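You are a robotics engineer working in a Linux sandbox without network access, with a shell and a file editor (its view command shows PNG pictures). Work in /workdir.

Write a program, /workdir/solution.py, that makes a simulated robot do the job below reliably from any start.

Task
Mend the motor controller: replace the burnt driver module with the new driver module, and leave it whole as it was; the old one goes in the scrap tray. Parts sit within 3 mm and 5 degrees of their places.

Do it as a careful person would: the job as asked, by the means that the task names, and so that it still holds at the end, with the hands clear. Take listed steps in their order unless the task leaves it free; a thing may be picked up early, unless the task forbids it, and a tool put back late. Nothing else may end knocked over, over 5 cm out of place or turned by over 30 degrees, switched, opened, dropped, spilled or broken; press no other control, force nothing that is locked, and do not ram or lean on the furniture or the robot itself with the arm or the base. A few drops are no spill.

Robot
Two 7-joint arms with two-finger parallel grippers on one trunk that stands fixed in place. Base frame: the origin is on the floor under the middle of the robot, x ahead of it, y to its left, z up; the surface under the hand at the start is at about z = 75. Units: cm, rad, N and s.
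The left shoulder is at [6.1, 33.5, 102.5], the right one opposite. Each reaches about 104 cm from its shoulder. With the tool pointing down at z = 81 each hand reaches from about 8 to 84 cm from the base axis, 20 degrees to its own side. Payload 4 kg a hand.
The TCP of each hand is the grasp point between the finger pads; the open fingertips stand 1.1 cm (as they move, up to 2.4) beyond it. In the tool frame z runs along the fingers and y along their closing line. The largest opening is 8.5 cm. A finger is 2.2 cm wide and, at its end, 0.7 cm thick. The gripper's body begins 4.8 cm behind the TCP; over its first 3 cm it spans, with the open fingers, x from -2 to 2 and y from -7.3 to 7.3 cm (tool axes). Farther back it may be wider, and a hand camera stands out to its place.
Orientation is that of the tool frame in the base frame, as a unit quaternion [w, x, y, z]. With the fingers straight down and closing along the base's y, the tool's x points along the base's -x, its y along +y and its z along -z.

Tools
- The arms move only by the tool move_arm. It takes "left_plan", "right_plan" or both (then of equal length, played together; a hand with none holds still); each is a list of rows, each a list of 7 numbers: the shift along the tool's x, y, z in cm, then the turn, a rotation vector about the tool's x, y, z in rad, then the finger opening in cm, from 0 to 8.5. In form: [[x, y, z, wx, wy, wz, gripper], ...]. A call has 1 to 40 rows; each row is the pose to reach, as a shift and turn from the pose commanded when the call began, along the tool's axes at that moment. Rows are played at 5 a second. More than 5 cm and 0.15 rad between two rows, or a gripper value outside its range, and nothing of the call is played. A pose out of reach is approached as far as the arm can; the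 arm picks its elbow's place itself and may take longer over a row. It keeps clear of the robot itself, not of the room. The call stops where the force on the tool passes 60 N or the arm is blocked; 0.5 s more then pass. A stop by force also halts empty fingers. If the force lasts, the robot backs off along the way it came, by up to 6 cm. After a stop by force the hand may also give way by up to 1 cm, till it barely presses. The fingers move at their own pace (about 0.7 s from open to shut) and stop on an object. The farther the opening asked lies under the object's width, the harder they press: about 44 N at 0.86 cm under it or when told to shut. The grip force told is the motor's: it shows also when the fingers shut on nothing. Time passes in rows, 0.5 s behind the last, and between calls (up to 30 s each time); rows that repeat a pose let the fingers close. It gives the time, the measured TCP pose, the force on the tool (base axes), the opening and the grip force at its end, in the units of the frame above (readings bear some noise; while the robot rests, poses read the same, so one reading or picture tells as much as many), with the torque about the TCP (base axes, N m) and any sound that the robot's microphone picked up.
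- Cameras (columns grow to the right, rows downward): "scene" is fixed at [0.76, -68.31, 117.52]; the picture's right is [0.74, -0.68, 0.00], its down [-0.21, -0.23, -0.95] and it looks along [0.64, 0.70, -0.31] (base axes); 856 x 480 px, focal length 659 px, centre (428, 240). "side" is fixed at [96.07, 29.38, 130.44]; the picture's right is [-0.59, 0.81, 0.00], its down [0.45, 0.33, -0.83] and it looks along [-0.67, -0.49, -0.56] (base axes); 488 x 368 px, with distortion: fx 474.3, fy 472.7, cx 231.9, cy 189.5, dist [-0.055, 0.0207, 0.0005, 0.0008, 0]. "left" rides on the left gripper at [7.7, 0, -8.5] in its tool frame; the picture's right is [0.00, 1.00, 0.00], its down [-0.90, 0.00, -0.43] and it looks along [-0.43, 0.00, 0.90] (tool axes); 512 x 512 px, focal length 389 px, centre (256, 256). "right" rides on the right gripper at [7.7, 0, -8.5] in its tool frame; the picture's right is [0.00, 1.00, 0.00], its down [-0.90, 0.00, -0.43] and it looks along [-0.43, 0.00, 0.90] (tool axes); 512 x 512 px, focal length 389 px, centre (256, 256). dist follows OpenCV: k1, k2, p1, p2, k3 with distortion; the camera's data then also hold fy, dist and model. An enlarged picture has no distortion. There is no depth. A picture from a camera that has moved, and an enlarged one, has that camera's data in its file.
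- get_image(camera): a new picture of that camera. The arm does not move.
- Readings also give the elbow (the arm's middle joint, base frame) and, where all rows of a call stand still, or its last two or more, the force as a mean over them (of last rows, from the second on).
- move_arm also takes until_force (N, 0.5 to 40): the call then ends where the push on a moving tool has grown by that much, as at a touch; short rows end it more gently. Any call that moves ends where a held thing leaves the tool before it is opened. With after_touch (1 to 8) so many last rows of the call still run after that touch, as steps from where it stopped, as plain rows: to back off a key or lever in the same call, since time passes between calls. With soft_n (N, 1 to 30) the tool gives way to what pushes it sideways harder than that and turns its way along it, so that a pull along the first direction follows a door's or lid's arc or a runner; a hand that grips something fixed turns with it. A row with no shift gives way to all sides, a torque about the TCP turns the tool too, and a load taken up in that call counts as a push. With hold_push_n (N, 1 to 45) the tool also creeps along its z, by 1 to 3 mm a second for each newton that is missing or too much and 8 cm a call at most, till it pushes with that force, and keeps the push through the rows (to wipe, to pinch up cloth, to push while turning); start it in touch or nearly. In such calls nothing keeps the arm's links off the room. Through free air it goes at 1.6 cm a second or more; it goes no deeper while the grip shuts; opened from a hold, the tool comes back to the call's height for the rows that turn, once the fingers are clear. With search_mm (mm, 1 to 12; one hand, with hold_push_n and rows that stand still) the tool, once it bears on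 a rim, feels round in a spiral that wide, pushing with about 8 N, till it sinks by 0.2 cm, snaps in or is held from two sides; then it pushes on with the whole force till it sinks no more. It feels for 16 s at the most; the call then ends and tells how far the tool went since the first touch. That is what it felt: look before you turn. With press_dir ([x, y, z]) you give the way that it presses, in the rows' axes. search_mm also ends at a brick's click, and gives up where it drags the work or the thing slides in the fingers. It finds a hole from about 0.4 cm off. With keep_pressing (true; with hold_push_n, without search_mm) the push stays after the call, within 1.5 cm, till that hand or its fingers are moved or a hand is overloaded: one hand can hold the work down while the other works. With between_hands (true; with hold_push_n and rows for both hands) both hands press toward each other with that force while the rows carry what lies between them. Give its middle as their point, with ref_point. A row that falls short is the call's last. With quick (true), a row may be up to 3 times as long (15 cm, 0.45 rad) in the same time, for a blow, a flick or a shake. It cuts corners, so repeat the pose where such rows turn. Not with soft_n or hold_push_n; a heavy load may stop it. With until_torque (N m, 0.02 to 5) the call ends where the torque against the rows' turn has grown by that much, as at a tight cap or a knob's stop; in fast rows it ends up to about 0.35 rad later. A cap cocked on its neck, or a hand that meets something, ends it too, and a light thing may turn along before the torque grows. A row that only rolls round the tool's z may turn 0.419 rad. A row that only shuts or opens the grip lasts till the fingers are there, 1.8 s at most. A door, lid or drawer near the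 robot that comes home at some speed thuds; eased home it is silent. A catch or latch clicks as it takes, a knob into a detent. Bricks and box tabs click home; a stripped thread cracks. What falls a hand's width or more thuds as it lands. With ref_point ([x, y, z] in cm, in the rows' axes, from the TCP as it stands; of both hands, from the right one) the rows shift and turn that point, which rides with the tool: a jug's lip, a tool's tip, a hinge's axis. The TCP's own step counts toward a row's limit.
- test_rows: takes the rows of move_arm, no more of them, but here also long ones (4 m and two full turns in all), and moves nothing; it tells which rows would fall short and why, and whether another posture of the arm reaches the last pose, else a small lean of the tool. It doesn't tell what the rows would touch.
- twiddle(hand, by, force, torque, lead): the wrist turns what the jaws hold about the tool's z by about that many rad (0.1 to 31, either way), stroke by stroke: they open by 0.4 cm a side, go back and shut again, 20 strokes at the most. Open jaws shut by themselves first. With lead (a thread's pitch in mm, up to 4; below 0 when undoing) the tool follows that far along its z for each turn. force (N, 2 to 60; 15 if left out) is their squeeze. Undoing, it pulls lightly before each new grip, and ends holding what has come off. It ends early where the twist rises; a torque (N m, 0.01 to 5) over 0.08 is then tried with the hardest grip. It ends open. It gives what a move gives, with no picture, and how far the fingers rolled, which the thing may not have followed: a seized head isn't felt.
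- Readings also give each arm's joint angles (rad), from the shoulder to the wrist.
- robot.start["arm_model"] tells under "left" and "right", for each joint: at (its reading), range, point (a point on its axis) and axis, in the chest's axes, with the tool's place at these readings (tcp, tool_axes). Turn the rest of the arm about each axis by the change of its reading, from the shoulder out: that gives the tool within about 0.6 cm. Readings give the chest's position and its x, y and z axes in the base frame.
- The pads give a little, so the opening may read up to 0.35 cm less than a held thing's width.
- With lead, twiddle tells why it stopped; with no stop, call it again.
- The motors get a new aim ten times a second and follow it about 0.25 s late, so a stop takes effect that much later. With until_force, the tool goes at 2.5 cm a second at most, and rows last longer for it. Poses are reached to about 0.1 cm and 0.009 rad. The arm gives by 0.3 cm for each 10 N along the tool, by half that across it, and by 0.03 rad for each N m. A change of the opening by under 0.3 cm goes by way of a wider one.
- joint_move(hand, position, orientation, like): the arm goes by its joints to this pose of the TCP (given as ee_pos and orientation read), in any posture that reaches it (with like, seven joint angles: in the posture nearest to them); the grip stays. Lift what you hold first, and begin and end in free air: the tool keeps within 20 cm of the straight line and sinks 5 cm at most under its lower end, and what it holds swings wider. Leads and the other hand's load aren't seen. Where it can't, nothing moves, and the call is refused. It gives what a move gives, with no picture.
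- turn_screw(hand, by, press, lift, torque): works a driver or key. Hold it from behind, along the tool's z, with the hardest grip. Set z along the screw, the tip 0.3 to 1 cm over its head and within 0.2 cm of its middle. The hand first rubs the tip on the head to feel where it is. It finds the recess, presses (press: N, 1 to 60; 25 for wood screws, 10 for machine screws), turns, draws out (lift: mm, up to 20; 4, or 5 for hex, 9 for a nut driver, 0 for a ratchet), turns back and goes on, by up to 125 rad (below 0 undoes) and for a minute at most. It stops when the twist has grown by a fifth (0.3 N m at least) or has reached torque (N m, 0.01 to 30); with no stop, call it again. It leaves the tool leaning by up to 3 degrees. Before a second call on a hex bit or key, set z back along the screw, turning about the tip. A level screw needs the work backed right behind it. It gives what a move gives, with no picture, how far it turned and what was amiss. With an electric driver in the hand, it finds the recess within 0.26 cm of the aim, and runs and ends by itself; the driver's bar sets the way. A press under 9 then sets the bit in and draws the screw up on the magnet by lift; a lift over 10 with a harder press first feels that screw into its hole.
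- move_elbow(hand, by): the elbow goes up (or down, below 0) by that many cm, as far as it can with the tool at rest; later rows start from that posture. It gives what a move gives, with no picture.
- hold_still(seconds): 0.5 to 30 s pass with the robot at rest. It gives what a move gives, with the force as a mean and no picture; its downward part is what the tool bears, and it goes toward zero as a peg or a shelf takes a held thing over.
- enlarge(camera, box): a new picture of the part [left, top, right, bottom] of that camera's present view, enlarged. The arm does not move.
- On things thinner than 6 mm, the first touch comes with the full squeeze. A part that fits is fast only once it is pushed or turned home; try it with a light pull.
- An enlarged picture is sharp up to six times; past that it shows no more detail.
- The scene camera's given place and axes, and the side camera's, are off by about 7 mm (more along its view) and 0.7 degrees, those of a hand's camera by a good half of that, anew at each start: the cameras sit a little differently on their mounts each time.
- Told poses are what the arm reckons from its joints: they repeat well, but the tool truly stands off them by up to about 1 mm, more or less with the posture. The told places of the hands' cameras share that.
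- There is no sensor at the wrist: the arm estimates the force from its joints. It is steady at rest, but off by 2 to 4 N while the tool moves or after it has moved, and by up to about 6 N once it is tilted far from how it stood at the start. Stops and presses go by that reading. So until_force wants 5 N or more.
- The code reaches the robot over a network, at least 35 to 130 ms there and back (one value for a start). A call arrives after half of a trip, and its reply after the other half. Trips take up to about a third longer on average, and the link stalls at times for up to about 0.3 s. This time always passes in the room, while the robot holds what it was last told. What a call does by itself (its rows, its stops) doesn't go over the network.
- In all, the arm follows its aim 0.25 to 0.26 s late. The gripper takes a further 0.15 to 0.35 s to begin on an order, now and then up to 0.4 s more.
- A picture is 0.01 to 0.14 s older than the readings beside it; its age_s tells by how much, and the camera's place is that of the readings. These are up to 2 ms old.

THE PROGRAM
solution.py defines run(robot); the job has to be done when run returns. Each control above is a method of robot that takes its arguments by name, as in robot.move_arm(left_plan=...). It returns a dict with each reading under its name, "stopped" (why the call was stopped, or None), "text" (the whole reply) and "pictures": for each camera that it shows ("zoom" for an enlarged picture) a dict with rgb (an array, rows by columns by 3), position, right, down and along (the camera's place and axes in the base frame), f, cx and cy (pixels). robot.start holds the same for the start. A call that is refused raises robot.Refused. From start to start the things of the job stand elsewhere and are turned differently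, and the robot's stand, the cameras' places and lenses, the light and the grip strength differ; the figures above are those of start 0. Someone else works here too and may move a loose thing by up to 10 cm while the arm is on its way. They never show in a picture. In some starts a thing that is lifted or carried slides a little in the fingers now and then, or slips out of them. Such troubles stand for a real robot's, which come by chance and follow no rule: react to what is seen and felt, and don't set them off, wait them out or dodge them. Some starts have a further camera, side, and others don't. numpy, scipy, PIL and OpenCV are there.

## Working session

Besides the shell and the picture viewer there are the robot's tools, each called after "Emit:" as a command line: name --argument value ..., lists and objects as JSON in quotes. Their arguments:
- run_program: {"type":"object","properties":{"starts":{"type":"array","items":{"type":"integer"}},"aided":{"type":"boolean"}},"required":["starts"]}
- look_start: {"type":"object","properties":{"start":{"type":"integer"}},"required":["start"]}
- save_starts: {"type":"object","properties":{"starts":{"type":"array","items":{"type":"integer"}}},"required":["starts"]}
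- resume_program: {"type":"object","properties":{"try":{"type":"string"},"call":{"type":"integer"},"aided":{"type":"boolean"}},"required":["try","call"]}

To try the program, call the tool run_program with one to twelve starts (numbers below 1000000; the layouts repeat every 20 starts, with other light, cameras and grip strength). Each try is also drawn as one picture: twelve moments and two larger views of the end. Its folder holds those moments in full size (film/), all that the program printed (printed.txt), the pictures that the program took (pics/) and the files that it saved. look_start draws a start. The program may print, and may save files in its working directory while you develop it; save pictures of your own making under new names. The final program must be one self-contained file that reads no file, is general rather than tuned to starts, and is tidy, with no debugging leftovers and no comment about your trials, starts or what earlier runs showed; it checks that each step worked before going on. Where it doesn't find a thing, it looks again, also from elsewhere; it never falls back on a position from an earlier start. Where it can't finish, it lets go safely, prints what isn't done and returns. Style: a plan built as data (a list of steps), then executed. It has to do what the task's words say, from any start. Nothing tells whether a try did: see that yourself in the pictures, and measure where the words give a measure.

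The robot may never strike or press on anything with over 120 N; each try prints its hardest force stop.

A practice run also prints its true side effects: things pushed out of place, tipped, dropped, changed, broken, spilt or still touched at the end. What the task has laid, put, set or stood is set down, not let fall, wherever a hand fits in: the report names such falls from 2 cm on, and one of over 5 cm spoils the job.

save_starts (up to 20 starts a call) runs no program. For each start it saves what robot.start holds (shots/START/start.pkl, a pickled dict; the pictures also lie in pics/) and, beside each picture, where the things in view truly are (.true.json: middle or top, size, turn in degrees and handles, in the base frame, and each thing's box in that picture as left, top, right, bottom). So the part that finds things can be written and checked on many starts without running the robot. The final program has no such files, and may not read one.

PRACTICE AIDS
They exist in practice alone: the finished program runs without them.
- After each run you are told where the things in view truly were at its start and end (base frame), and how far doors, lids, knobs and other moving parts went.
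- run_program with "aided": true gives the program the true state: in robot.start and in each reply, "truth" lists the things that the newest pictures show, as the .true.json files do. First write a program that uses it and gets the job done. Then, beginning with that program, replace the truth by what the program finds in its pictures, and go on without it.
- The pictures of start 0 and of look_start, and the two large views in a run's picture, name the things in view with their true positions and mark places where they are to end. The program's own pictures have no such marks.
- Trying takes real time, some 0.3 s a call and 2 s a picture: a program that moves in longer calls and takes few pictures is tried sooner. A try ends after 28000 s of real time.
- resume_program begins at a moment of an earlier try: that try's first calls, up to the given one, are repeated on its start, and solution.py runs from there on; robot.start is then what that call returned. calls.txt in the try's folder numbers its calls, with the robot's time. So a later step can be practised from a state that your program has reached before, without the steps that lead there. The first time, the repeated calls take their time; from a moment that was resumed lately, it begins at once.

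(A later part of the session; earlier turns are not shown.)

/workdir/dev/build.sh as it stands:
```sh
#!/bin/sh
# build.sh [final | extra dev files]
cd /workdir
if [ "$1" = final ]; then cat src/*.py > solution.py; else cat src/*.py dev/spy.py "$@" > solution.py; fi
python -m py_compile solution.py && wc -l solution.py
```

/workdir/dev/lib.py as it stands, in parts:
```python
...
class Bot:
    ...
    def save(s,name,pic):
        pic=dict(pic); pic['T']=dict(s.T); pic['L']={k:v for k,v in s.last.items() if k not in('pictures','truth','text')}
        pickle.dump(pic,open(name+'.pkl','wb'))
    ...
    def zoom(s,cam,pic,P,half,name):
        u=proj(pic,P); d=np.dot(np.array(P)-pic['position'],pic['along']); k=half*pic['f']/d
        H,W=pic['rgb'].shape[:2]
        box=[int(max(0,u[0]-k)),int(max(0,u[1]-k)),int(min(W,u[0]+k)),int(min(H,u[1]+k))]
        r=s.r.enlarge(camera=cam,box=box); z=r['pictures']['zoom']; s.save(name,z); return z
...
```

View /workdir/runs/030_start303/film.png

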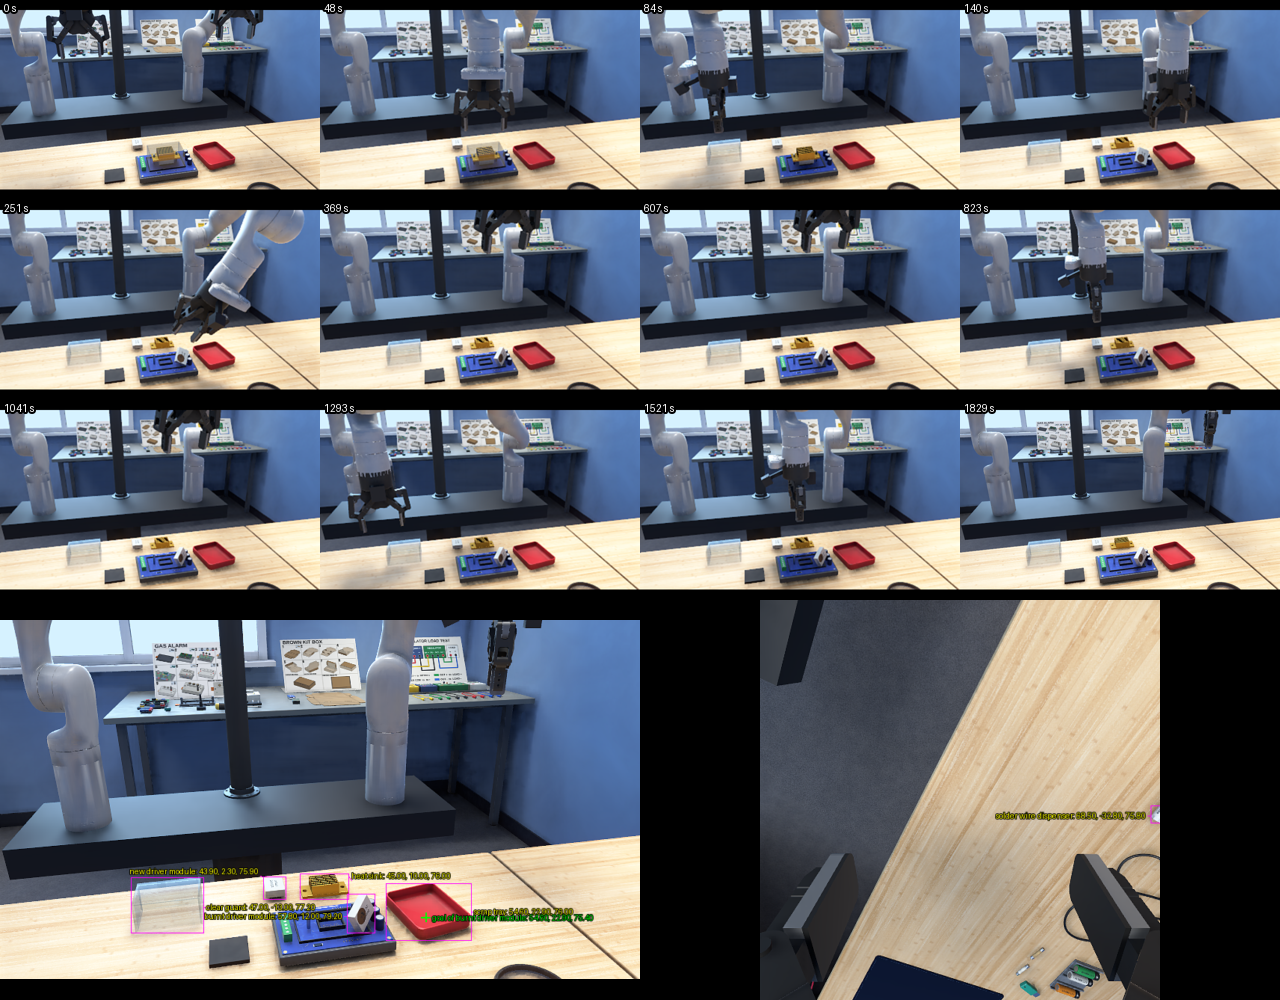

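```bash
cd /workdir && cat src/30_fit.py src/40_find.py
```

```text
# --------------------------------------------------------------------------
# Pictures, and fitting shapes to their edges
# --------------------------------------------------------------------------

def fingertip(gap):
    """How far the fingertips stand beyond the TCP at an opening."""
    return math.sqrt(5.715 ** 2 - (gap / 2 - 0.58) ** 2) - 3.285


def camera_pose(picture):
    axes = np.stack([picture["right"], picture["down"], picture["along"]], 1)
    return pose(picture["position"], Rotation.from_matrix(axes).as_rotvec())


class View:
    """A hand camera's picture, with the pose of the hand that took it."""

    def __init__(self, picture, mount, tool, gap):
        self.rgb = np.asarray(picture["rgb"], np.float32)
        self.pose = camera_pose(picture) @ mount
        self.f = picture["f"]
        self.centre = np.array([picture["cx"], picture["cy"]]) - 0.5
        self.tool = tool
        tip, side = fingertip(gap), gap / 2
        finger = [((-1.25, side - 0.1, -8), (1.25, side + 1.7, tip + 0.1)),
                  ((-1.6, side - 0.1, -8), (1.6, 8, tip - 3.6)),
                  ((-2.1, 0.9, -8), (2.1, 8, tip - 4.6))]
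        self.fingers = np.array(finger + [np.sort(np.multiply(b, (1, -1, 1)), 0) for b in finger])
        self._tones = {}

    def project(self, points):
        local = (points - self.pose[:3, 3]) @ self.pose[:3, :3]
        return local[..., :2] / np.maximum(local[..., 2:], 1.0) * self.f + self.centre

    def scale(self, point):
        """Pixels for each cm at a point."""
        return self.f / max((point - self.pose[:3, 3]) @ self.pose[:3, 2], 1.0)

    def sees(self, points):
        pixels = self.project(points)
        inside = ((pixels > 3) & (pixels < np.array(self.rgb.shape[1::-1]) - 4)).all(-1)
        return inside & ~self.hidden(points, self.tool, self.fingers)

    def hidden(self, points, frame, boxes):
        """Which points lie behind any of the boxes, these being given in a frame."""
        back = inv(frame)
        start = apply(back, points)
        ray = apply(back, self.pose[:3, 3]) - start + 1e-9
        out = np.zeros(len(start), bool)
        for low, high in boxes:
            a, b = (low + 0.02 - start) / ray, (high - 0.02 - start) / ray
            out |= np.maximum(np.minimum(a, b).max(1), 0) < np.minimum(np.maximum(a, b).min(1), 1)
        return out

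    def tones(self, blur):
        """Smoothed brightness and two hue channels, little changed by exposure."""
        level = round(2 * math.log2(max(blur, 0.7)))
        if level not in self._tones:
            mix = np.float32([[0.33, 0.34, 0.33], [0.8, 0, -0.8], [-0.4, 0.8, -0.4]])
            smooth = cv2.GaussianBlur(self.rgb, (0, 0), 2 ** (level / 2))
            self._tones[level] = smooth @ mix.T / (self.rgb.mean() + 20)
        return self._tones[level]

    @cached_property
    def tints(self):
        """Redness, yellowness and lightness of each pixel, against those of the bench."""
        smooth = cv2.GaussianBlur(self.rgb, (0, 0), 1.2) + 8
        red, green, blue = np.log(smooth).transpose(2, 0, 1)
        light = np.log(smooth.mean(2))
        tints = np.dstack([red - green, green - blue, light])
        return tints - np.median(tints[light >= np.percentile(light, 50)], 0)

    def tinted(self, points, tint):
        low, high = np.transpose(tint)
        tints = sample(self.tints, self.project(points))
        return ((tints > low) & (tints < high)).all(-1)

    def edge_field(self, point):
        """The way that edges run around each pixel, as a vector of twice their normal's angle."""
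        scale = self.scale(point)
        down, across = np.gradient(self.tones(0.05 * scale), axis=(0, 1))
        xx, yy, xy = (across ** 2).sum(2), (down ** 2).sum(2), (across * down).sum(2)
        field = np.dstack([xx - yy, 2 * xy]) / (xx + yy + (0.4 / scale) ** 2)[..., None]
        return cv2.GaussianBlur(np.float32(field), (0, 0), 0.14 * scale)


def sample(image, pixels):
    flat = np.float32(pixels).reshape(-1, 2)
    rows = np.resize(flat, (len(flat) // 1024 + 1, 1024, 2))
    got = cv2.remap(image, rows, None, cv2.INTER_LINEAR, borderMode=cv2.BORDER_REPLICATE)
    return got.reshape(-1, image.shape[2])[:len(flat)].reshape(pixels.shape[:-1] + image.shape[2:])


def match_edges(view, shape, frame, reach, screens=()):
    """Looks across each visible edge sample for the picture's edge, up to reach cm off.

    Gives the samples, their normals in the picture, the pixels found and their trust.
    """
    points = apply(frame, shape.points)
    shown = view.sees(points) & shape.shows(view, frame)
    for other, place in screens:
        shown &= ~view.hidden(points, place, other.solids)
    points = points[shown]
    pixels = view.project(points)
    along = view.project(points + shape.runs[shown] @ frame[:3, :3].T) - pixels
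    normals = along[:, ::-1] * (1, -1) / (norm(along, axis=1, keepdims=True) + 1e-9)
    wide = max(reach * view.scale(frame[:3, 3]), 2.5)
    step = max(wide / 10, 0.5)
    offsets = span(wide + step, step)
    probes = (pixels[:, None, None] + offsets[:, None, None] * normals[:, None, None]
              + np.linspace(-1, 1, 5)[:, None] * along[:, None, None])
    profile = sample(view.tones(0.8 * step), probes).mean(2)
    slope = (profile[:, 2:] - profile[:, :-2]) * max(step, 1) / step
    strength = norm(slope, axis=2)
    bright = view.project(points + 0.1 * shape.bright[shown] @ frame[:3, :3].T) - pixels
    strength *= (bright * normals).sum(1)[:, None] * slope[..., 0] >= 0
    left, middle, right = strength[:, :-2], strength[:, 1:-1], strength[:, 2:]
    merit = middle / (middle + 0.15) * np.exp(-0.7 * (offsets[2:-2] / wide) ** 2)
    merit *= (middle >= left) & (middle > right)
    best = np.arange(len(points)), merit.argmax(1)
    left, middle, right = left[best], middle[best], right[best]
    shift = np.clip(0.5 * (right - left) / (2 * middle - left - right + 1e-9), -0.5, 0.5)
    found = pixels + (offsets[2:-2][best[1]] + shift * step)[:, None] * normals
    trust = middle ** 2 / (middle ** 2 + FAINT_EDGE ** 2) * (merit[best] > 0)
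    return shape.points[shown], normals, found, trust


def solve(misses, trust, tolerance, values, spread):
    """Robust least squares, each value being drawn to zero by its spread."""
    free = np.flatnonzero(spread)
    miss = misses(values)
    slopes = np.stack([(misses(values + 1e-4 * unit) - miss) / 1e-4
                       for unit in np.eye(len(values))[free]], 1)
    prior, change = 1 / spread[free] ** 2, np.zeros(len(free))
    for ease in (3, 2, 1.5, 1, 1):
        weight = trust / tolerance ** 2 / (1 + ((miss + slopes @ change) / (ease * tolerance)) ** 2) ** 2
        change = -np.linalg.solve(slopes.T * weight @ slopes + np.diag(prior),
                                  slopes.T @ (weight * miss) + prior * values[free])
    values = values.copy()
    values[free] += change
    return values


def fit_model(sightings, spread, reaches):
    """Finds the values that put shapes on their edges in all views.

    A sighting is (shape, view, place, screens), with place(values) the shape's pose.
    Gives the values, and the share of the visible edges that the pictures bear out.
    """
    spread = np.array(spread, float)
    values = np.zeros(len(spread))
    for reach in reaches:
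        matches = [(view, place, *match_edges(view, shape, place(values), reach, screens))
                   for shape, view, place, screens in sightings]
        trust = np.concatenate([match[-1] for match in matches])
        if len(trust) < 12:
            return values, 0.0
        scales = np.concatenate([np.full(len(points), view.scale(place(values)[:3, 3]))
                                 for view, place, points, *_ in matches])

        def misses(trial):
            return np.concatenate([((view.project(apply(place(trial), points)) - found) * normals).sum(1)
                                   for view, place, points, normals, found, _ in matches])

        tolerance = np.maximum(0.3 * reach * scales, 0.9)
        values = solve(misses, trust, tolerance, values, spread)
    return values, float(np.mean(trust * (abs(misses(values)) < tolerance)))


def fit(shape, views, guess, spread, reaches=NEAR, screens=()):
    """Refines a pose; spread is how far it may shift along and turn about its own axes."""
    def place(values):
        return guess @ pose(values[:3], values[3:])

    values, score = fit_model([(shape, view, place, screens) for view in views], spread, reaches)
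    return place(values), score


def likely_fits(shape, views, frames, shifts, spread, screens=(), keep=10):
    """Tries each of the poses at each of the shifts, and refines the likeliest few; the best comes first."""
    fields = [view.edge_field(frames[0][:3, 3]) for view in views]
    ranked = []
    for frame in frames:
        merit = np.zeros(len(shifts))
        for view, field in zip(views, fields):
            points = apply(frame, shape.points)
            shown = np.flatnonzero(shape.shows(view, frame) & view.sees(points))
            shown = shown[::len(shown) // 60 + 1]
            points = points[shown]
            along = view.project(points + shape.runs[shown] @ frame[:3, :3].T) - view.project(points)
            angle = 2 * np.arctan2(along[:, 1], along[:, 0])
            met = sample(field, view.project(points + shifts[:, None]))
            merit -= (met[..., 0] @ np.cos(angle) + met[..., 1] @ np.sin(angle)) / (len(shown) + 1)
        ranked.append((merit.max(), pose(shifts[merit.argmax()]) @ frame))
    ranked.sort(key=lambda entry: -entry[0])
    fits = [fit(shape, views, frame, spread, FAR[2:], screens) for _, frame in ranked[:keep]]
    return sorted(fits, key=lambda entry: -entry[1])


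# --------------------------------------------------------------------------
# Finding and recognising things
# --------------------------------------------------------------------------

def patches(thing, view, level, count=4):
    """Upright poses at which the picture shows a patch of the thing's tint and size."""
    cell = 0.25
    ahead = apply(view.pose, (0, 0, 0.5 * (view.pose[2, 3] - level)))
    across = span(34, cell)
    cells = lattice(ahead[0] + across, ahead[1] + across, [level + thing.face])
    mask = np.float32(view.tinted(cells, thing.tint) & view.sees(cells)).reshape(len(across), -1)
    around = span(thing.radius + 1.5, cell)
    yaws = np.arange(18) * math.pi / 18
    contrasts = []
    for yaw in yaws:
        local = apply(upright(0, 0, 0, -yaw), lattice(around, around, [0]))
        beyond = (abs(local) - np.divide(thing.size, 2))[:, :2].max(1).reshape(len(around), -1)
        inside, ring = beyond <= 0, (beyond > 0) & (beyond < 1)
        contrasts.append(cv2.filter2D(mask, -1, inside / inside.sum() - 0.7 * ring / ring.sum()).ravel())
    contrast, turn = np.max(contrasts, 0), yaws[np.argmax(contrasts, 0)]
    found = []
    while len(found) < count and contrast.max() > 0.25:
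        best = contrast.argmax()
        found.append(upright(*cells[best, :2], level, turn[best]))
        contrast[norm(cells - cells[best], axis=1) < thing.radius] = 0
    return found


def fit_flat(thing, views, guess, screens=()):
    """Fits a thing that stands level, roughly at the guessed place."""
    frames = [guess @ upright(0, 0, 0, yaw) for yaw in span(0.3, 0.06)]
    heights, spread = [0], FLAT
    if thing is CONTROLLER:
        frames += [frame @ HALF_TURN for frame in frames]
        heights, spread = span(1.5, 0.5), LEVEL
    shifts = lattice(span(1.8, 0.2), span(1.8, 0.2), heights)
    sought = likely_fits(thing.shape, views, frames, shifts, spread, screens, keep=3)[0]
    return max(fit(thing.shape, views, guess, spread, FAR[2:], screens), sought, key=lambda entry: entry[1])


def stands_out(thing, view, frame):
    """How much more of its tint shows on a thing than around it."""
    face = lattice(span(0.38, 0.095), span(0.38, 0.095), [1]) * (*thing.size[:2], thing.face)
    ring = np.array(disc(*apply(frame, thing.middle), thing.radius + 0.7, 24))[:, :3]
    return view.tinted(apply(frame, face), thing.tint).mean() - 1.5 * view.tinted(ring, thing.tint).mean()


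def view_share(thing, view, frame):
    return view.sees(apply(frame, thing.corners)).mean()


def candidates(thing, view, level, last=None):
    """Likely poses of a thing with their merits, the best first; last is where it was seen before."""
    fits = [fit_flat(thing, [view], patch) for patch in patches(thing, view, level)]
    if last is not None and thing.is_part:
        shifts = lattice(span(4, 0.25), span(4, 0.25), [0])
        for x, y in lattice(span(8, 8), span(8, 8)) + last[:2, 3]:
            frames = [upright(x, y, level, yaw) for yaw in np.arange(0, math.pi, 0.4 / thing.radius)]
            fits += likely_fits(thing.shape, [view], frames, shifts, FLAT, keep=2)[:1]
    rated = [(score + 0.5 * stands_out(thing, view, frame), frame) for frame, score in fits
             if view_share(thing, view, frame) > 0.6]
    found = []
    for merit, frame in sorted(rated, key=lambda entry: -entry[0]):
        if merit > thing.sure and all(apart(frame, other)[0] > 2 for other, _ in found):
            found.append((frame, merit))
    return found


def fit_tumbled(thing, views, guess, bench):
    """Fits a thing that may lean, lie on any side or rest on something else."""
    leans = [pose(turn=turn) for turn in lattice(span(0.6, 0.3), span(0.6, 0.3), [0]) if norm(turn) < 0.7]
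    x, y, _ = apply(guess, thing.middle)
    frames = [upright(x, y, bench.level, yaw) @ thing.lying(turn)
              for turn in leans + ON_EACH_FACE[1:] for yaw in np.arange(0, math.pi, 0.45 / thing.radius)]
    shifts = lattice(span(1.8, 0.3), span(1.8, 0.3), np.arange(-0.4, 3.5, 0.5))
    fits = likely_fits(thing.shape, views, frames, shifts, FREE, bench.screens(thing), keep=24)
    return next(((frame, score) for frame, score in fits if bench.ways_to_lie(thing, frame)), (guess, 0.0))


def fit_held(part, view, guess):
    """Fits a part in the fingers: where it was, unless the picture shows that it slid.

    A pose with the part's end seen edge on counts for less, as several edges then fit one line.
    """
    def merit(entry):
        distance, angle = apart(entry[0], guess)
        edge_on = abs(abs(apply(inv(entry[0]), view.pose[:3, 3])[0]) - part.size[0] / 2) < 0.8
        return entry[1] - 0.1 * distance - 0.3 * angle - 0.25 * edge_on

    kept = fit(part.shape, [view], guess, GRIPPED)
    pivot = guess @ pose(part.middle)
    frames = [pivot @ pose(turn=(0, pitch, 0)) @ pose(-part.middle) for pitch in span(0.5, 0.05)]
    shifts = lattice(span(1.2, 0.15), [0], span(1.8, 0.15)) @ guess[:3, :3].T
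    sunk = [fit(part.shape, [view], raised(guess, -by), SLIDING) for by in np.arange(0.3, SLIDE, 0.3)]
    slid = max(sunk + likely_fits(part.shape, [view], frames, shifts, SLIDING, keep=12), key=merit)
    return slid if merit(slid) > merit(kept) + 0.06 else kept


def right_way_round(views, ways):
    """Which of two opposite poses the guard has, by where its lid dulls the colour of the bench."""
    frame, _ = poses = sorted(ways, key=tilt_of)
    lid, *walls = GUARD.shape.slabs
    across = span(12, 0.15)
    cells = lattice(across, across, [0]) + apply(frame, GUARD.middle)
    cells[:, 2] = apply(frame, GUARD.corners)[:, 2].min() - 0.1
    steps = []
    for view in views:
        maps = np.column_stack([view.hidden(cells, way, [lid]) for way in poses]
                               + [sum(view.hidden(cells, frame, [wall]) for wall in walls),
                                  sample(view.tints, view.project(cells)) @ (1, 1, 0)])
        maps = np.where(view.sees(cells)[:, None], maps, np.nan).reshape(len(across), -1, 4)
        steps += [step.reshape(-1, 4) for step in (maps[3:] - maps[:-3], maps[:, 3:] - maps[:, :-3])]
    steps = np.nan_to_num(np.concatenate(steps))
    *lids, pane = np.linalg.lstsq(steps[:, :3], np.clip(steps[:, 3], -0.3, 0.3), rcond=None)[0]
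    return poses[int(pane < -0.03 and lids[1] < lids[0] - 0.01)]


def top_face(view, frame):
    """Points on a module's top, in its own frame, and their colours."""
    points = lattice(span(1.7, 0.04), span(1.2, 0.04), [NEW.size[2]])
    return points, sample(view.rgb, view.project(apply(frame, points))) + 8


def burn_mark(view, frame):
    """Share of a module's top that is dark brown."""
    _, colours = top_face(view, frame)
    warmth, light = np.log(colours[:, 0] / colours[:, 2]), colours.mean(1)
    return np.mean((warmth > np.median(warmth) + 0.2) & (light < 0.85 * np.median(light)))


def long_line_side(view, frame):
    """Above zero if the longer line of a module's print lies toward its +y."""
    points, colours = top_face(view, frame)
    light = colours.mean(1)
    ink = np.maximum(np.median(light) - light, 0) * (abs(points[:, :2]) < (1.3, 0.8)).all(1)
    ink = np.maximum(ink - 0.3 * ink.max(), 0) + 1e-9
    upper, lower = (np.average(points[half, 0] ** 2, weights=ink[half])
                    for half in (points[:, 1] > 0, points[:, 1] < 0))
    return upper - lower
```

```bash
cd /workdir && ls runs/030_start303/pics | sed -n 40,110p | tr '\n' ' '; cat dev/spy.py; cat dev/drop.py; cat dev/v.py; cat dev/ev.sh dev/sum.sh dev/lg.sh; ls dev
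```

```text
055_left.png 057_left.json 057_left.png 064_left.json 064_left.png 065_zoom.json 065_zoom.png 067_left.json 067_left.png 071_left.json 071_left.png 078_left.json 078_left.png 081_left.json 081_left.png 084_left.json 084_left.png 090_left.json 090_left.png 091_zoom.json 091_zoom.png 093_left.json 093_left.png 097_left.json 097_left.png 102_left.json 102_left.png 110_left.json 110_left.png 111_zoom.json 111_zoom.png 114_left.json 114_left.png 115_zoom.json 115_zoom.png 118_left.json 118_left.png 120_left.json 120_left.png 121_zoom.json 121_zoom.png 124_left.json 124_left.png 125_zoom.json 125_zoom.png 128_left.json 128_left.png 129_zoom.json 129_zoom.png 131_left.json 131_left.png 132_zoom.json 132_zoom.png 135_left.json 135_left.png 137_left.json 137_left.png 138_zoom.json 138_zoom.png 140_left.json 140_left.png 141_zoom.json 141_zoom.png 144_left.json 144_left.png 145_zoom.json 145_zoom.png 147_left.json 147_left.png 148_zoom.json 148_zoom.png 

# ======================= DEV ONLY =======================
import pickle as _pk, sys as _sys, traceback as _tb, builtins as _bi
np.set_printoptions(precision=2,suppress=True,linewidth=200)
_LOG=open('log.txt','a'); _T={}; _N=[0]
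def _log(*a): _LOG.write(' '.join(str(x) for x in a)+'\n'); _LOG.flush()
def print(*a):
    _log('PRINT',*a)
    if not str(a[0]).startswith('Done'): _bi.print(*a)
def _p(f): return '[%.2f %.2f %.2f y%.1f t%.1f]'%(*f[:3,3],np.degrees(yaw_of(f)),np.degrees(min(tilt_of(f),9)))
def _err(thing,f):
    t=_T.get(thing.name)
    if not t: return ''
    c=apply(f,thing.middle)-t['centre']
    if thing is CONTROLLER: c[2]=f[2,3]-75
    return 'err %s y%.1f (t%d)'%(c,wrap(np.degrees(yaw_of(f))-t['yaw']+(90 if thing is TRAY else 0),180),t['tilt'])
class _Spy:
    def __init__(s,r): s.r=r; s.start=r.start; s.Refused=r.Refused; s.watch(r.start)
    def watch(s,L):
        for t in L.get('truth') or []:
            if 'centre' not in t or 'yaw' not in t or 'probe' in t['name']: continue
            o=_T.get(t['name'])
            if o and (norm(np.subtract(o['centre'],t['centre']))>0.15 or abs(o['yaw']-t['yaw'])>1 or abs(o['tilt']-t['tilt'])>1): _log('        *',t['name'],t['centre'],t['yaw'],t['tilt'])
            _T[t['name']]=t
    def __getattr__(s,k):
        def call(**kw):
            L=getattr(s.r,k)(**kw); _N[0]+=1
            if k=='move_arm':
                h='left' if 'left_plan' in kw else 'right'; rows=kw[h+'_plan']
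                _log('   #%d'%_N[0],h[0],len(rows),np.array(rows[-1]),{a:b for a,b in kw.items() if 'plan' not in a and a!='press_dir'} or '','->',L[h+'_ee_pos'],'F',L[h+'_ft_force'],'gap',L[h+'_finger_gap'],'q7',L[h+'_joint angles'][6],'t',L['clock'],(L['stopped'] or '')[:130])
                for ln in L['text'].split('\n'):
                    if not ln.startswith(('left','right','clock','chest','stopped')): _log('      >>',ln[:200])
            else: _log('   #%d'%_N[0],k,L['text'][:130] if k=='test_rows' else '')
            s.watch(L); return L
        return call
_View=View
class View(_View):
    def __init__(s,picture,mount,tool,gap):
        super().__init__(picture,mount,tool,gap); s.name='v%03d'%_N[0]
        _pk.dump(dict(args=(picture,mount,tool,gap),T=dict(_T)),open(s.name+'.pkl','wb'))
_depth=[0]
def _wrap(name):
    f=globals()[name]
    def g(thing,views,*a,**k):
        _depth[0]+=1
        try: r=f(thing,views,*a,**k)
        finally: _depth[0]-=1
        if _depth[0]: return r
        vn=[v.name for v in views] if isinstance(views,list) else views.name
        if name=='candidates': _log('  cand',thing.name,vn,[(_p(f),round(float(m),2)) for f,m in r[:3]])
        elif name=='stands_out': _log('  stands_out %.2f'%r)
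        else: _log(' ',name,thing.name,vn,'score %.2f'%r[1],_p(r[0]),'moved %.2f %.3f'%apart(r[0],a[0]),_err(thing,r[0]))
        return r
    globals()[name]=g
for _n in('candidates','fit_flat','fit_tumbled','fit_held','stands_out'): _wrap(_n)
_fit=fit
def fit(shape,views,guess,*a,**k):
    r=_fit(shape,views,guess,*a,**k); who=_sys._getframe(1)
    if who.f_code.co_name in('locate','follow','sits'): _log('  fit in',who.f_code.co_name,who.f_locals.get('thing',who.f_locals.get('part')).name,'score %.2f'%r[1],'moved %.2f %.3f'%apart(r[0],guess))
    return r
def _trace(n):
    f=getattr(Job,n)
    def g(s,*a):
        _log(n.upper(),*[getattr(x,'name',x) for x in a if isinstance(x,(str,Thing,Arm))]); r=f(s,*a)
        if n=='choose_grasp': _log('  grasp',s.arm.name,r.width,r.square,'regrasps',r.regrasps,'leans %.0f %.0f'%tuple(np.degrees(np.arcsin((f@r.tool)[2,0])) for f in (s.bench.places[a[0]],r.rest)))
        if n=='calibrate': _log('  mount',s.arm.mount[:3,3],turn_of(s.arm.mount)*57.3,_err(CONTROLLER,s.bench.places[CONTROLLER]))
        return r
    setattr(Job,n,g)
for _n in('advance','calibrate','choose_grasp','put_on_bench','put_in_tray','put_on_seat','recover','finish'): _trace(_n)
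_run=run
def run(robot):
    try: _run(_Spy(robot))
    except Exception: _log('PRINT',_tb.format_exc()); raise

# DEV: lets parts fall, to test the recovery
ROUNDS=14
_rng=[None]; _dropped={}
_carry=Job.carry_over
_adv=Job.advance
def _a(s,part,goal):
    s.step=(part,goal); return _adv(s,part,goal)
Job.advance=_a
def _c(s,target):
    arm=s.arm
    if _rng[0] is None: _rng[0]=np.random.default_rng(int(abs(sum(s.robot.start['right_ee_pos']))*100)+SEED)
    r=_rng[0]
    if _dropped.get(s.step,0)<1 and s.held in WHICH:
        _dropped[s.step]=1
        h=s.safe_height(); arm.go(at_height(arm.pose,h),STEADY)
        way=target[:3,3]-arm.pose[:3,3]; way[2]=0
        share=r.uniform(0,1)
        t=pose(share*way+(0,0,0))@arm.pose@pose(turn=r.normal(0,.25,3))
        arm.go(t,STEADY)
        keep=arm.opening; d=arm.pose[:3,:3].T@way/(norm(way)+1e-6)
        arm.opening=min(keep+3.5,8.5)
        arm.play([pose(d*k*1.5) for k in (1,2,3,4)])
        arm.play([np.eye(4)]*3)
        arm.opening=keep; arm.play([np.eye(4)]*3)
        _log('PRINT DROP',s.held.name,'share %.2f'%share,_T[s.held.name]['centre'],_T[s.held.name]['tilt'],'hand',arm.pose[:3,3])
        raise Trouble('dropped')
    return _carry(s,target)
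Job.carry_over=_c
def print(*a):
    _log('PRINT',*a)
    if str(a[0]).startswith('Giving'): _bi.print(*a)
import sys,pickle,numpy as np
from PIL import Image
d=sys.argv[1]; ims=[]
for n in sys.argv[2:]:
    p=pickle.load(open(f'/workdir/runs/{d}/{n}.pkl','rb')); ims.append(Image.fromarray(np.uint8(p['args'][0]['rgb'])).resize((512,512)))
W=Image.new('RGB',(512*min(len(ims),3),512*((len(ims)+2)//3)))
for i,m in enumerate(ims): W.paste(m,(512*(i%3),512*(i//3)))
W.save('/tmp/v.png')
#!/bin/bash
# ev.sh RUNDIR [n]: events
grep -n -E "PRINT|grasp (left|right)" /workdir/runs/$1/log.txt | grep -v "again: dropped" | sed 's/PRINT //; s/Trying again/!/; s/ driver module//; s/  */ /g' | awk '{k=$0; sub(/^[0-9]*:/,"",k); if(k==p){n++}else{if(n)print "   (+" n " more)"; print; n=0}; p=k}' | cut -c1-140 | head -${2:-40}
#!/bin/bash
# sum.sh RUN : troubles per start
for d in /workdir/runs/$1_*; do echo "== ${d##*/} done $(grep -c 'PRINT Done' $d/log.txt) searches $(grep -c search_mm $d/log.txt) tumbled $(grep -c fit_tumbled $d/log.txt) cal $(grep -c '^CALIB' $d/log.txt) minheld $(grep fit_held $d/log.txt | sed 's/.*score //' | cut -c1-4 | sort | head -1)"; grep -n PRINT $d/log.txt | grep -v Done | cut -c1-150 | head -${2:-6}; done
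#!/bin/bash
# lg.sh RUNDIR from to
sed -n "$2,$3p" /workdir/runs/$1/log.txt | grep -v -E '#[0-9]+ (get_image|enlarge)' | sed 's/motor controller/CTRL/; s/ driver module//; s/  */ /g; s/until_force/uf/; s/ q7 [-0-9.]*//' | cut -c1-${4:-200}
build.sh
cal.py
common.py
drop.py
e1.py
e2.py
e3.py
e4.py
e5.py
ed.py
ev.sh
geo.py
geo2.py
geo3.py
held.py
held2.py
held3.py
lg.sh
lib.py
mont.py
mounts.pkl
mounts2.pkl
pm.py
post.py
ref1.py
ref2.py
ref3.py
refine.py
short.sh
slips.py
spy.py
src_012
src_023
src_030
sum.sh
tfind.py
tumb.py
v.py
```

```bash
cd /workdir && cat dev/mont.py | head -20; cat dev/tumb.py; cat dev/lib.py | head -30; ls runs/030_start303/pics/*zoom.png | sed -n 1,40p | xargs -n1 basename | tr '\n' ' '
python - <<'E'
from PIL import Image, ImageDraw
import glob
fs=sorted(glob.glob('/workdir/runs/030_start303/pics/*zoom.png'),key=lambda f:int(f.split('/')[-1].split('_')[0]))
fs=[f for f in fs if int(f.split('/')[-1].split('_')[0])>105][:24]
W=Image.new('RGB',(6*256,4*256))
for i,f in enumerate(fs):
    m=Image.open(f).resize((256,256)); ImageDraw.Draw(m).text((3,3),f.split('/')[-1],fill=(255,0,255)); W.paste(m,(256*(i%6),256*(i//6)))
W.save('/tmp/v.png')
E
```

```text
import sys,cv2,numpy as np,os
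def mont(files,out,cols=3,size=512):
    ims=[]
    for f in files:
        im=cv2.imread(f) if isinstance(f,str) else f
        s=size/max(im.shape[:2]); im=cv2.resize(im,None,fx=s,fy=s,interpolation=cv2.INTER_AREA if s<1 else cv2.INTER_CUBIC)
        c=np.zeros((size,size,3),np.uint8); c[:im.shape[0],:im.shape[1]]=im[:size,:size]
        if isinstance(f,str): cv2.putText(c,'/'.join(f.split('/')[-3:])[-30:],(3,14),0,0.45,(255,0,255),1)
        ims.append(c)
    while len(ims)%cols: ims.append(np.zeros_like(ims[0]))
    cv2.imwrite(out,np.vstack([np.hstack(ims[i:i+cols]) for i in range(0,len(ims),cols)]))
if __name__=='__main__':
    mont(sys.argv[4:],sys.argv[1],int(sys.argv[2]),int(sys.argv[3]))
exec(open('/workdir/dev/common.py').read())
import re
P={p.name:p for p in (GUARD,SINK,NEW,BURNT)}
def bench_of(v,log):
    b=Bench(); b.seated=set(); T=v.T
    m=re.findall(r"fit_flat motor controller .*? \[(\S+) (\S+) (\S+) y(\S+) t",log)[-1]; b.places[CONTROLLER]=upright(*map(float,m[:3]),np.radians(float(m[3])))
    for n,p in P.items():
        if T[n]['tilt']<3: b.places[p]=upright(*T[n]['centre'],np.radians(T[n]['yaw']))@pose(-p.middle)
    t=T['scrap tray']; b.places[TRAY]=upright(*t['centre'][:2],75,np.radians(t['yaw']+90))
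    return b
for d in sorted(glob.glob('/workdir/runs/%s_*'%sys.argv[1])):
    d=d.split('/')[-1]; log=open(f'/workdir/runs/{d}/log.txt').read()
    for m in re.finditer(r"fit_(flat|tumbled) (%s) \[('v.*?)\] score (\S+)"%sys.argv[2],log):
        vs=re.findall(r'v\d+',m[3]); p=P[m[2]]
        if len(vs)!=(2 if m[1]=='flat' else 4): continue
        V=[vload(d,n) for n in vs]; t=V[0].T[p.name]; b=bench_of(V[0],log[:m.start()])
        if norm(np.subtract(t['centre'],b.places[CONTROLLER][:3,3])[:2])>9 and len(sys.argv)<4: continue
        G=upright(*V[0].tool[:2,3],75); f,s=fit_tumbled(p,V,G,b); w=b.ways_to_lie(p,f) or [f]
        f=right_way_round(V,w) if len(w)>1 else w[0]
        print(d,vs[0],len(vs),'true',t['centre'],t['tilt'],'off %.1f'%norm(G[:2,3]-t['centre'][:2]),'score %.2f'%s,'ways',len(w),'err',(apply(f,p.middle)-t['centre']).round(1),'tilt %.0f'%np.degrees(tilt_of(f)))
import numpy as np, cv2, json, pickle
from scipy.spatial.transform import Rotation as Rot

_LOG=open('log.txt','a') if __name__!='lib' else None
def print(*a):
    _LOG.write(' '.join(str(x) for x in a)+'\n'); _LOG.flush()

def down(yaw_deg, pitch=0.0, roll=0.0):
    """tool pointing down; yaw 0: closing along y. pitch>0 leans fingers toward the hand's forward"""
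    return (Rot.from_euler('z', yaw_deg, degrees=True)*Rot.from_euler('x', roll, degrees=True)*Rot.from_euler('y', 180-pitch, degrees=True))

class Bot:
    def __init__(s, robot):
        s.r = robot; s.last = robot.start
        s.cmd = {}
        s.grip = {}
        for h in ('left','right'):
            s.sync(h); s.grip[h] = min(8.5, s.last[h+'_finger_gap'])
        s.n=0; s.T={}; s.watch(robot.start)
    def meas(s,h):
        q = s.last[h+'_orientation']
        return np.array(s.last[h+'_ee_pos'],float), Rot.from_quat([q[1],q[2],q[3],q[0]])
    def sync(s,h): s.cmd[h]=s.meas(h)
    def go(s,h,p=None,R=None,g=None,step=3.0,hold=0,say=False,**kw):
        p0,R0 = s.cmd[h]
        p = p0 if p is None else np.array(p,float); R = R0 if R is None else R
        g = s.grip[h] if g is None else g
        d = R0.inv().apply(p-p0); w = (R0.inv()*R).as_rotvec()
        n = int(max(1,np.ceil(np.linalg.norm(d)/step),np.ceil(np.linalg.norm(w)/0.13)))
        n=min(n,40-hold)
065_zoom.png 091_zoom.png 111_zoom.png 115_zoom.png 121_zoom.png 125_zoom.png 129_zoom.png 132_zoom.png 138_zoom.png 141_zoom.png 145_zoom.png 148_zoom.png 154_zoom.png 157_zoom.png 170_zoom.png 173_zoom.png 177_zoom.png 180_zoom.png 187_zoom.png 190_zoom.png 194_zoom.png 197_zoom.png 209_zoom.png 213_zoom.png 216_zoom.png 219_zoom.png 225_zoom.png 228_zoom.png 232_zoom.png 235_zoom.png 241_zoom.png 244_zoom.png 247_zoom.png 250_zoom.png 256_zoom.png 259_zoom.png 265_zoom.png 268_zoom.png 273_zoom.png 277_zoom.png 
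```

View /tmp/v.png

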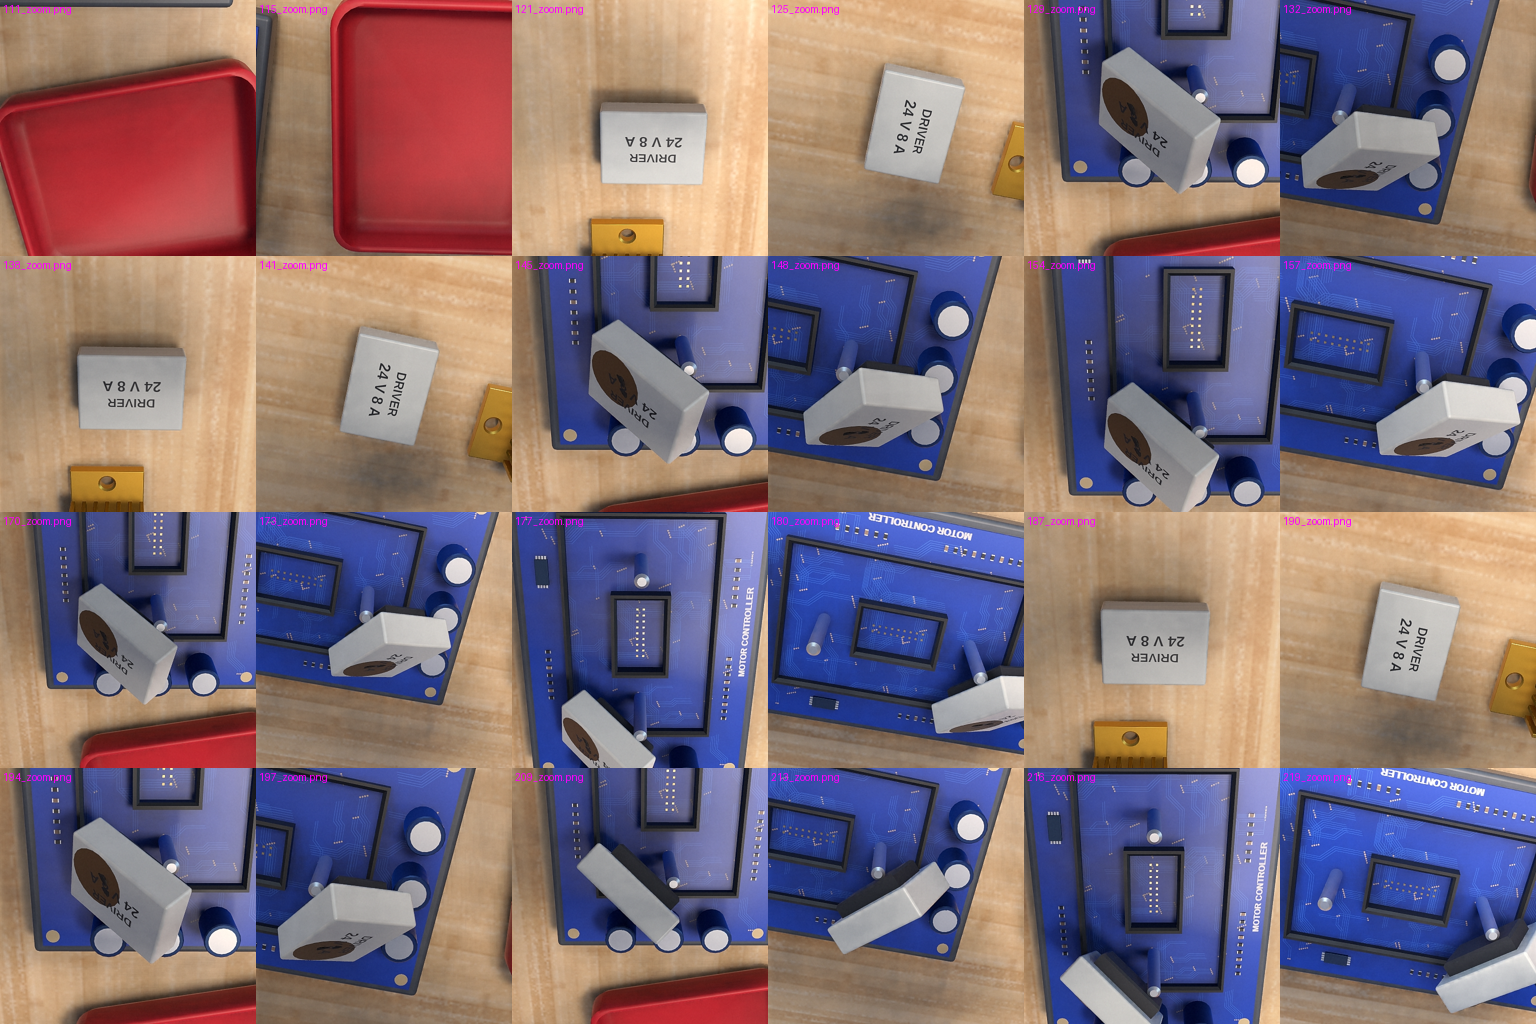

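```bash
cd /workdir && cat dev/common.py; cat /tmp/seed.py; echo 'ROUNDS=4' > /tmp/r4.py; dev/build.sh /tmp/r4.py
```

```text
import glob,pickle,sys,os,time
import numpy as np
np.set_printoptions(precision=3,suppress=True,linewidth=190)
for _f in sorted(glob.glob('/workdir/src/*.py')): exec(compile(open(_f).read(),_f,'exec'))
def load(f): return pickle.load(open(f if f.endswith('.pkl') else f+'.pkl','rb'))
def handof(p):
    return min(('left','right'),key=lambda h:norm(np.array(p['L'][h+'_ee_pos'])-p['position']))
def mkview(f,mounts=None):
    p=load(f); h=handof(p); q=p['L'][h+'_orientation']
    tool=pose(p['L'][h+'_ee_pos'],Rotation.from_quat(q[1:]+q[:1]).as_rotvec())
    v=View(p,np.eye(4) if mounts is None else mounts[h],tool,p['L'][h+'_finger_gap']); v.T=p['T']; v.h=h; v.name=f
    return v
def tpose(v,n):
    t=v.T[n]; c=list(t['centre'])
    if n=='motor controller': c[2]=76.85
    return upright(*c,np.radians(t['yaw']))
def draw(v,items,k=2,reach=0.1,text=''):
    im=cv2.resize(np.clip(v.rgb[:,:,::-1],0,255).astype(np.uint8),None,fx=k,fy=k,interpolation=cv2.INTER_CUBIC)
    for sh,fr,*scr in items:
        P,N,F,W=match_edges(v,sh,fr,reach,scr[0] if scr else ())
        U=v.project(apply(fr,P))
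        for u,f,w in zip(U,F,W):
            ok=w>0.5 and norm(u-f)<max(0.9,0.03*v.scale(fr[:3,3]))
            cv2.circle(im,tuple(np.round(((u+.5)*k-.5)*8).astype(int).tolist()),10,(0,255,0) if ok else (0,0,255),-1,cv2.LINE_AA,3)
    cv2.putText(im,v.name[-28:]+' '+text,(3,22),0,0.4*k,(255,0,255),2)
    return im
sys.path.insert(0,'/workdir/dev')
from mont import mont
import json
def startviews(k):
    S=pickle.load(open(f'/workdir/shots/{k}/start.pkl','rb')); T={}
    for f in glob.glob(f'/workdir/shots/{k}/pics/*.true.json'):
        t=json.load(open(f)); t=t if isinstance(t,list) else t['things']
        for x in t: T[x['name']]=x
    out=[]
    for h in('left','right'):
        q=S[h+'_orientation']; tool=pose(S[h+'_ee_pos'],Rotation.from_quat(list(q[1:])+list(q[:1])).as_rotvec())
        v=View(S['pictures'][h],np.eye(4),tool,8.5); v.T=T; v.h=h; v.name=f'shot{k}{h}'; out.append(v)
    return out
def vload(d,n):
    p=pickle.load(open(f'/workdir/runs/{d}/{n}.pkl','rb')); v=View(*p['args']); v.T=p['T']; v.name=d+n; return v
SEED=1
WHICH=(GUARD,SINK,NEW,BURNT)
1545 solution.py
```

Emit:
run_program --starts '[303]' --aided true

```text
start 303: the program ran to its end; ended at 435 s after 309 calls; force stops 0; side effects: none; picture: runs/031_start303/film.png
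truly, at the start (base frame, cm): heat sink middle [56.5, 8.5, 79.7], turned -90.0 degrees; new driver module middle [43.9, 2.3, 75.9], turned -1.0 degrees; clear guard middle [56.5, 8.5, 79.1], turned -90.0 degrees; burnt driver module middle [56.5, 8.5, 77.8], turned -90.0 degrees; scrap top [54.6, 22.9, 75.4], turned -80.0 degrees; module pad middle [57.0, -5.0, 75.3], turned -90.0 degrees; scrap tray middle [54.6, 22.9, 76.0], turned -80.0 degrees; motor controller middle [56.5, 8.5, 77.5], turned -90.0 degrees; magnifying glass middle [77.0, 30.0, 75.9], turned -160.0 degrees; solder wire dispenser middle [68.5, -32.8, 75.8], turned 2.0 degrees; controller board middle [77.0, -20.0, 75.8], turned -83.0 degrees
truly, at the end (base frame, cm): heat sink middle [56.5, 8.5, 79.7], turned -90.0 degrees; new driver module middle [56.4, 8.5, 77.8], turned -90.0 degrees; clear guard middle [52.5, -15.5, 79.5], turned -133.0 degrees; burnt driver module middle [54.8, 22.9, 76.3], turned -92.0 degrees; scrap top [54.6, 22.9, 75.4], turned -80.0 degrees; scrap tray middle [54.6, 22.9, 76.0], turned -80.0 degrees; solder wire dispenser middle [68.5, -32.8, 75.8], turned 2.0 degrees
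truly, parts that move: fume extractor switch turns from -12 (shut) to 12 (open) degrees: -12 at the start, -12 to -12 on the way, -12 at the end; extractor rotor turns from 0 (shut) to 360 (open) degrees: 0 at the start, 0 to 0 on the way, 0 at the end
Trying again: stopped in row 9 (left hand): the held thing left the tool.
Trying again: the place for the clear guard is out of reach.
Trying again: the place for the clear guard is out of reach.
Trying again: the place for the clear guard is out of reach.
Giving up: it failed time after time.
Not done: the clear guard onto its seat.
```

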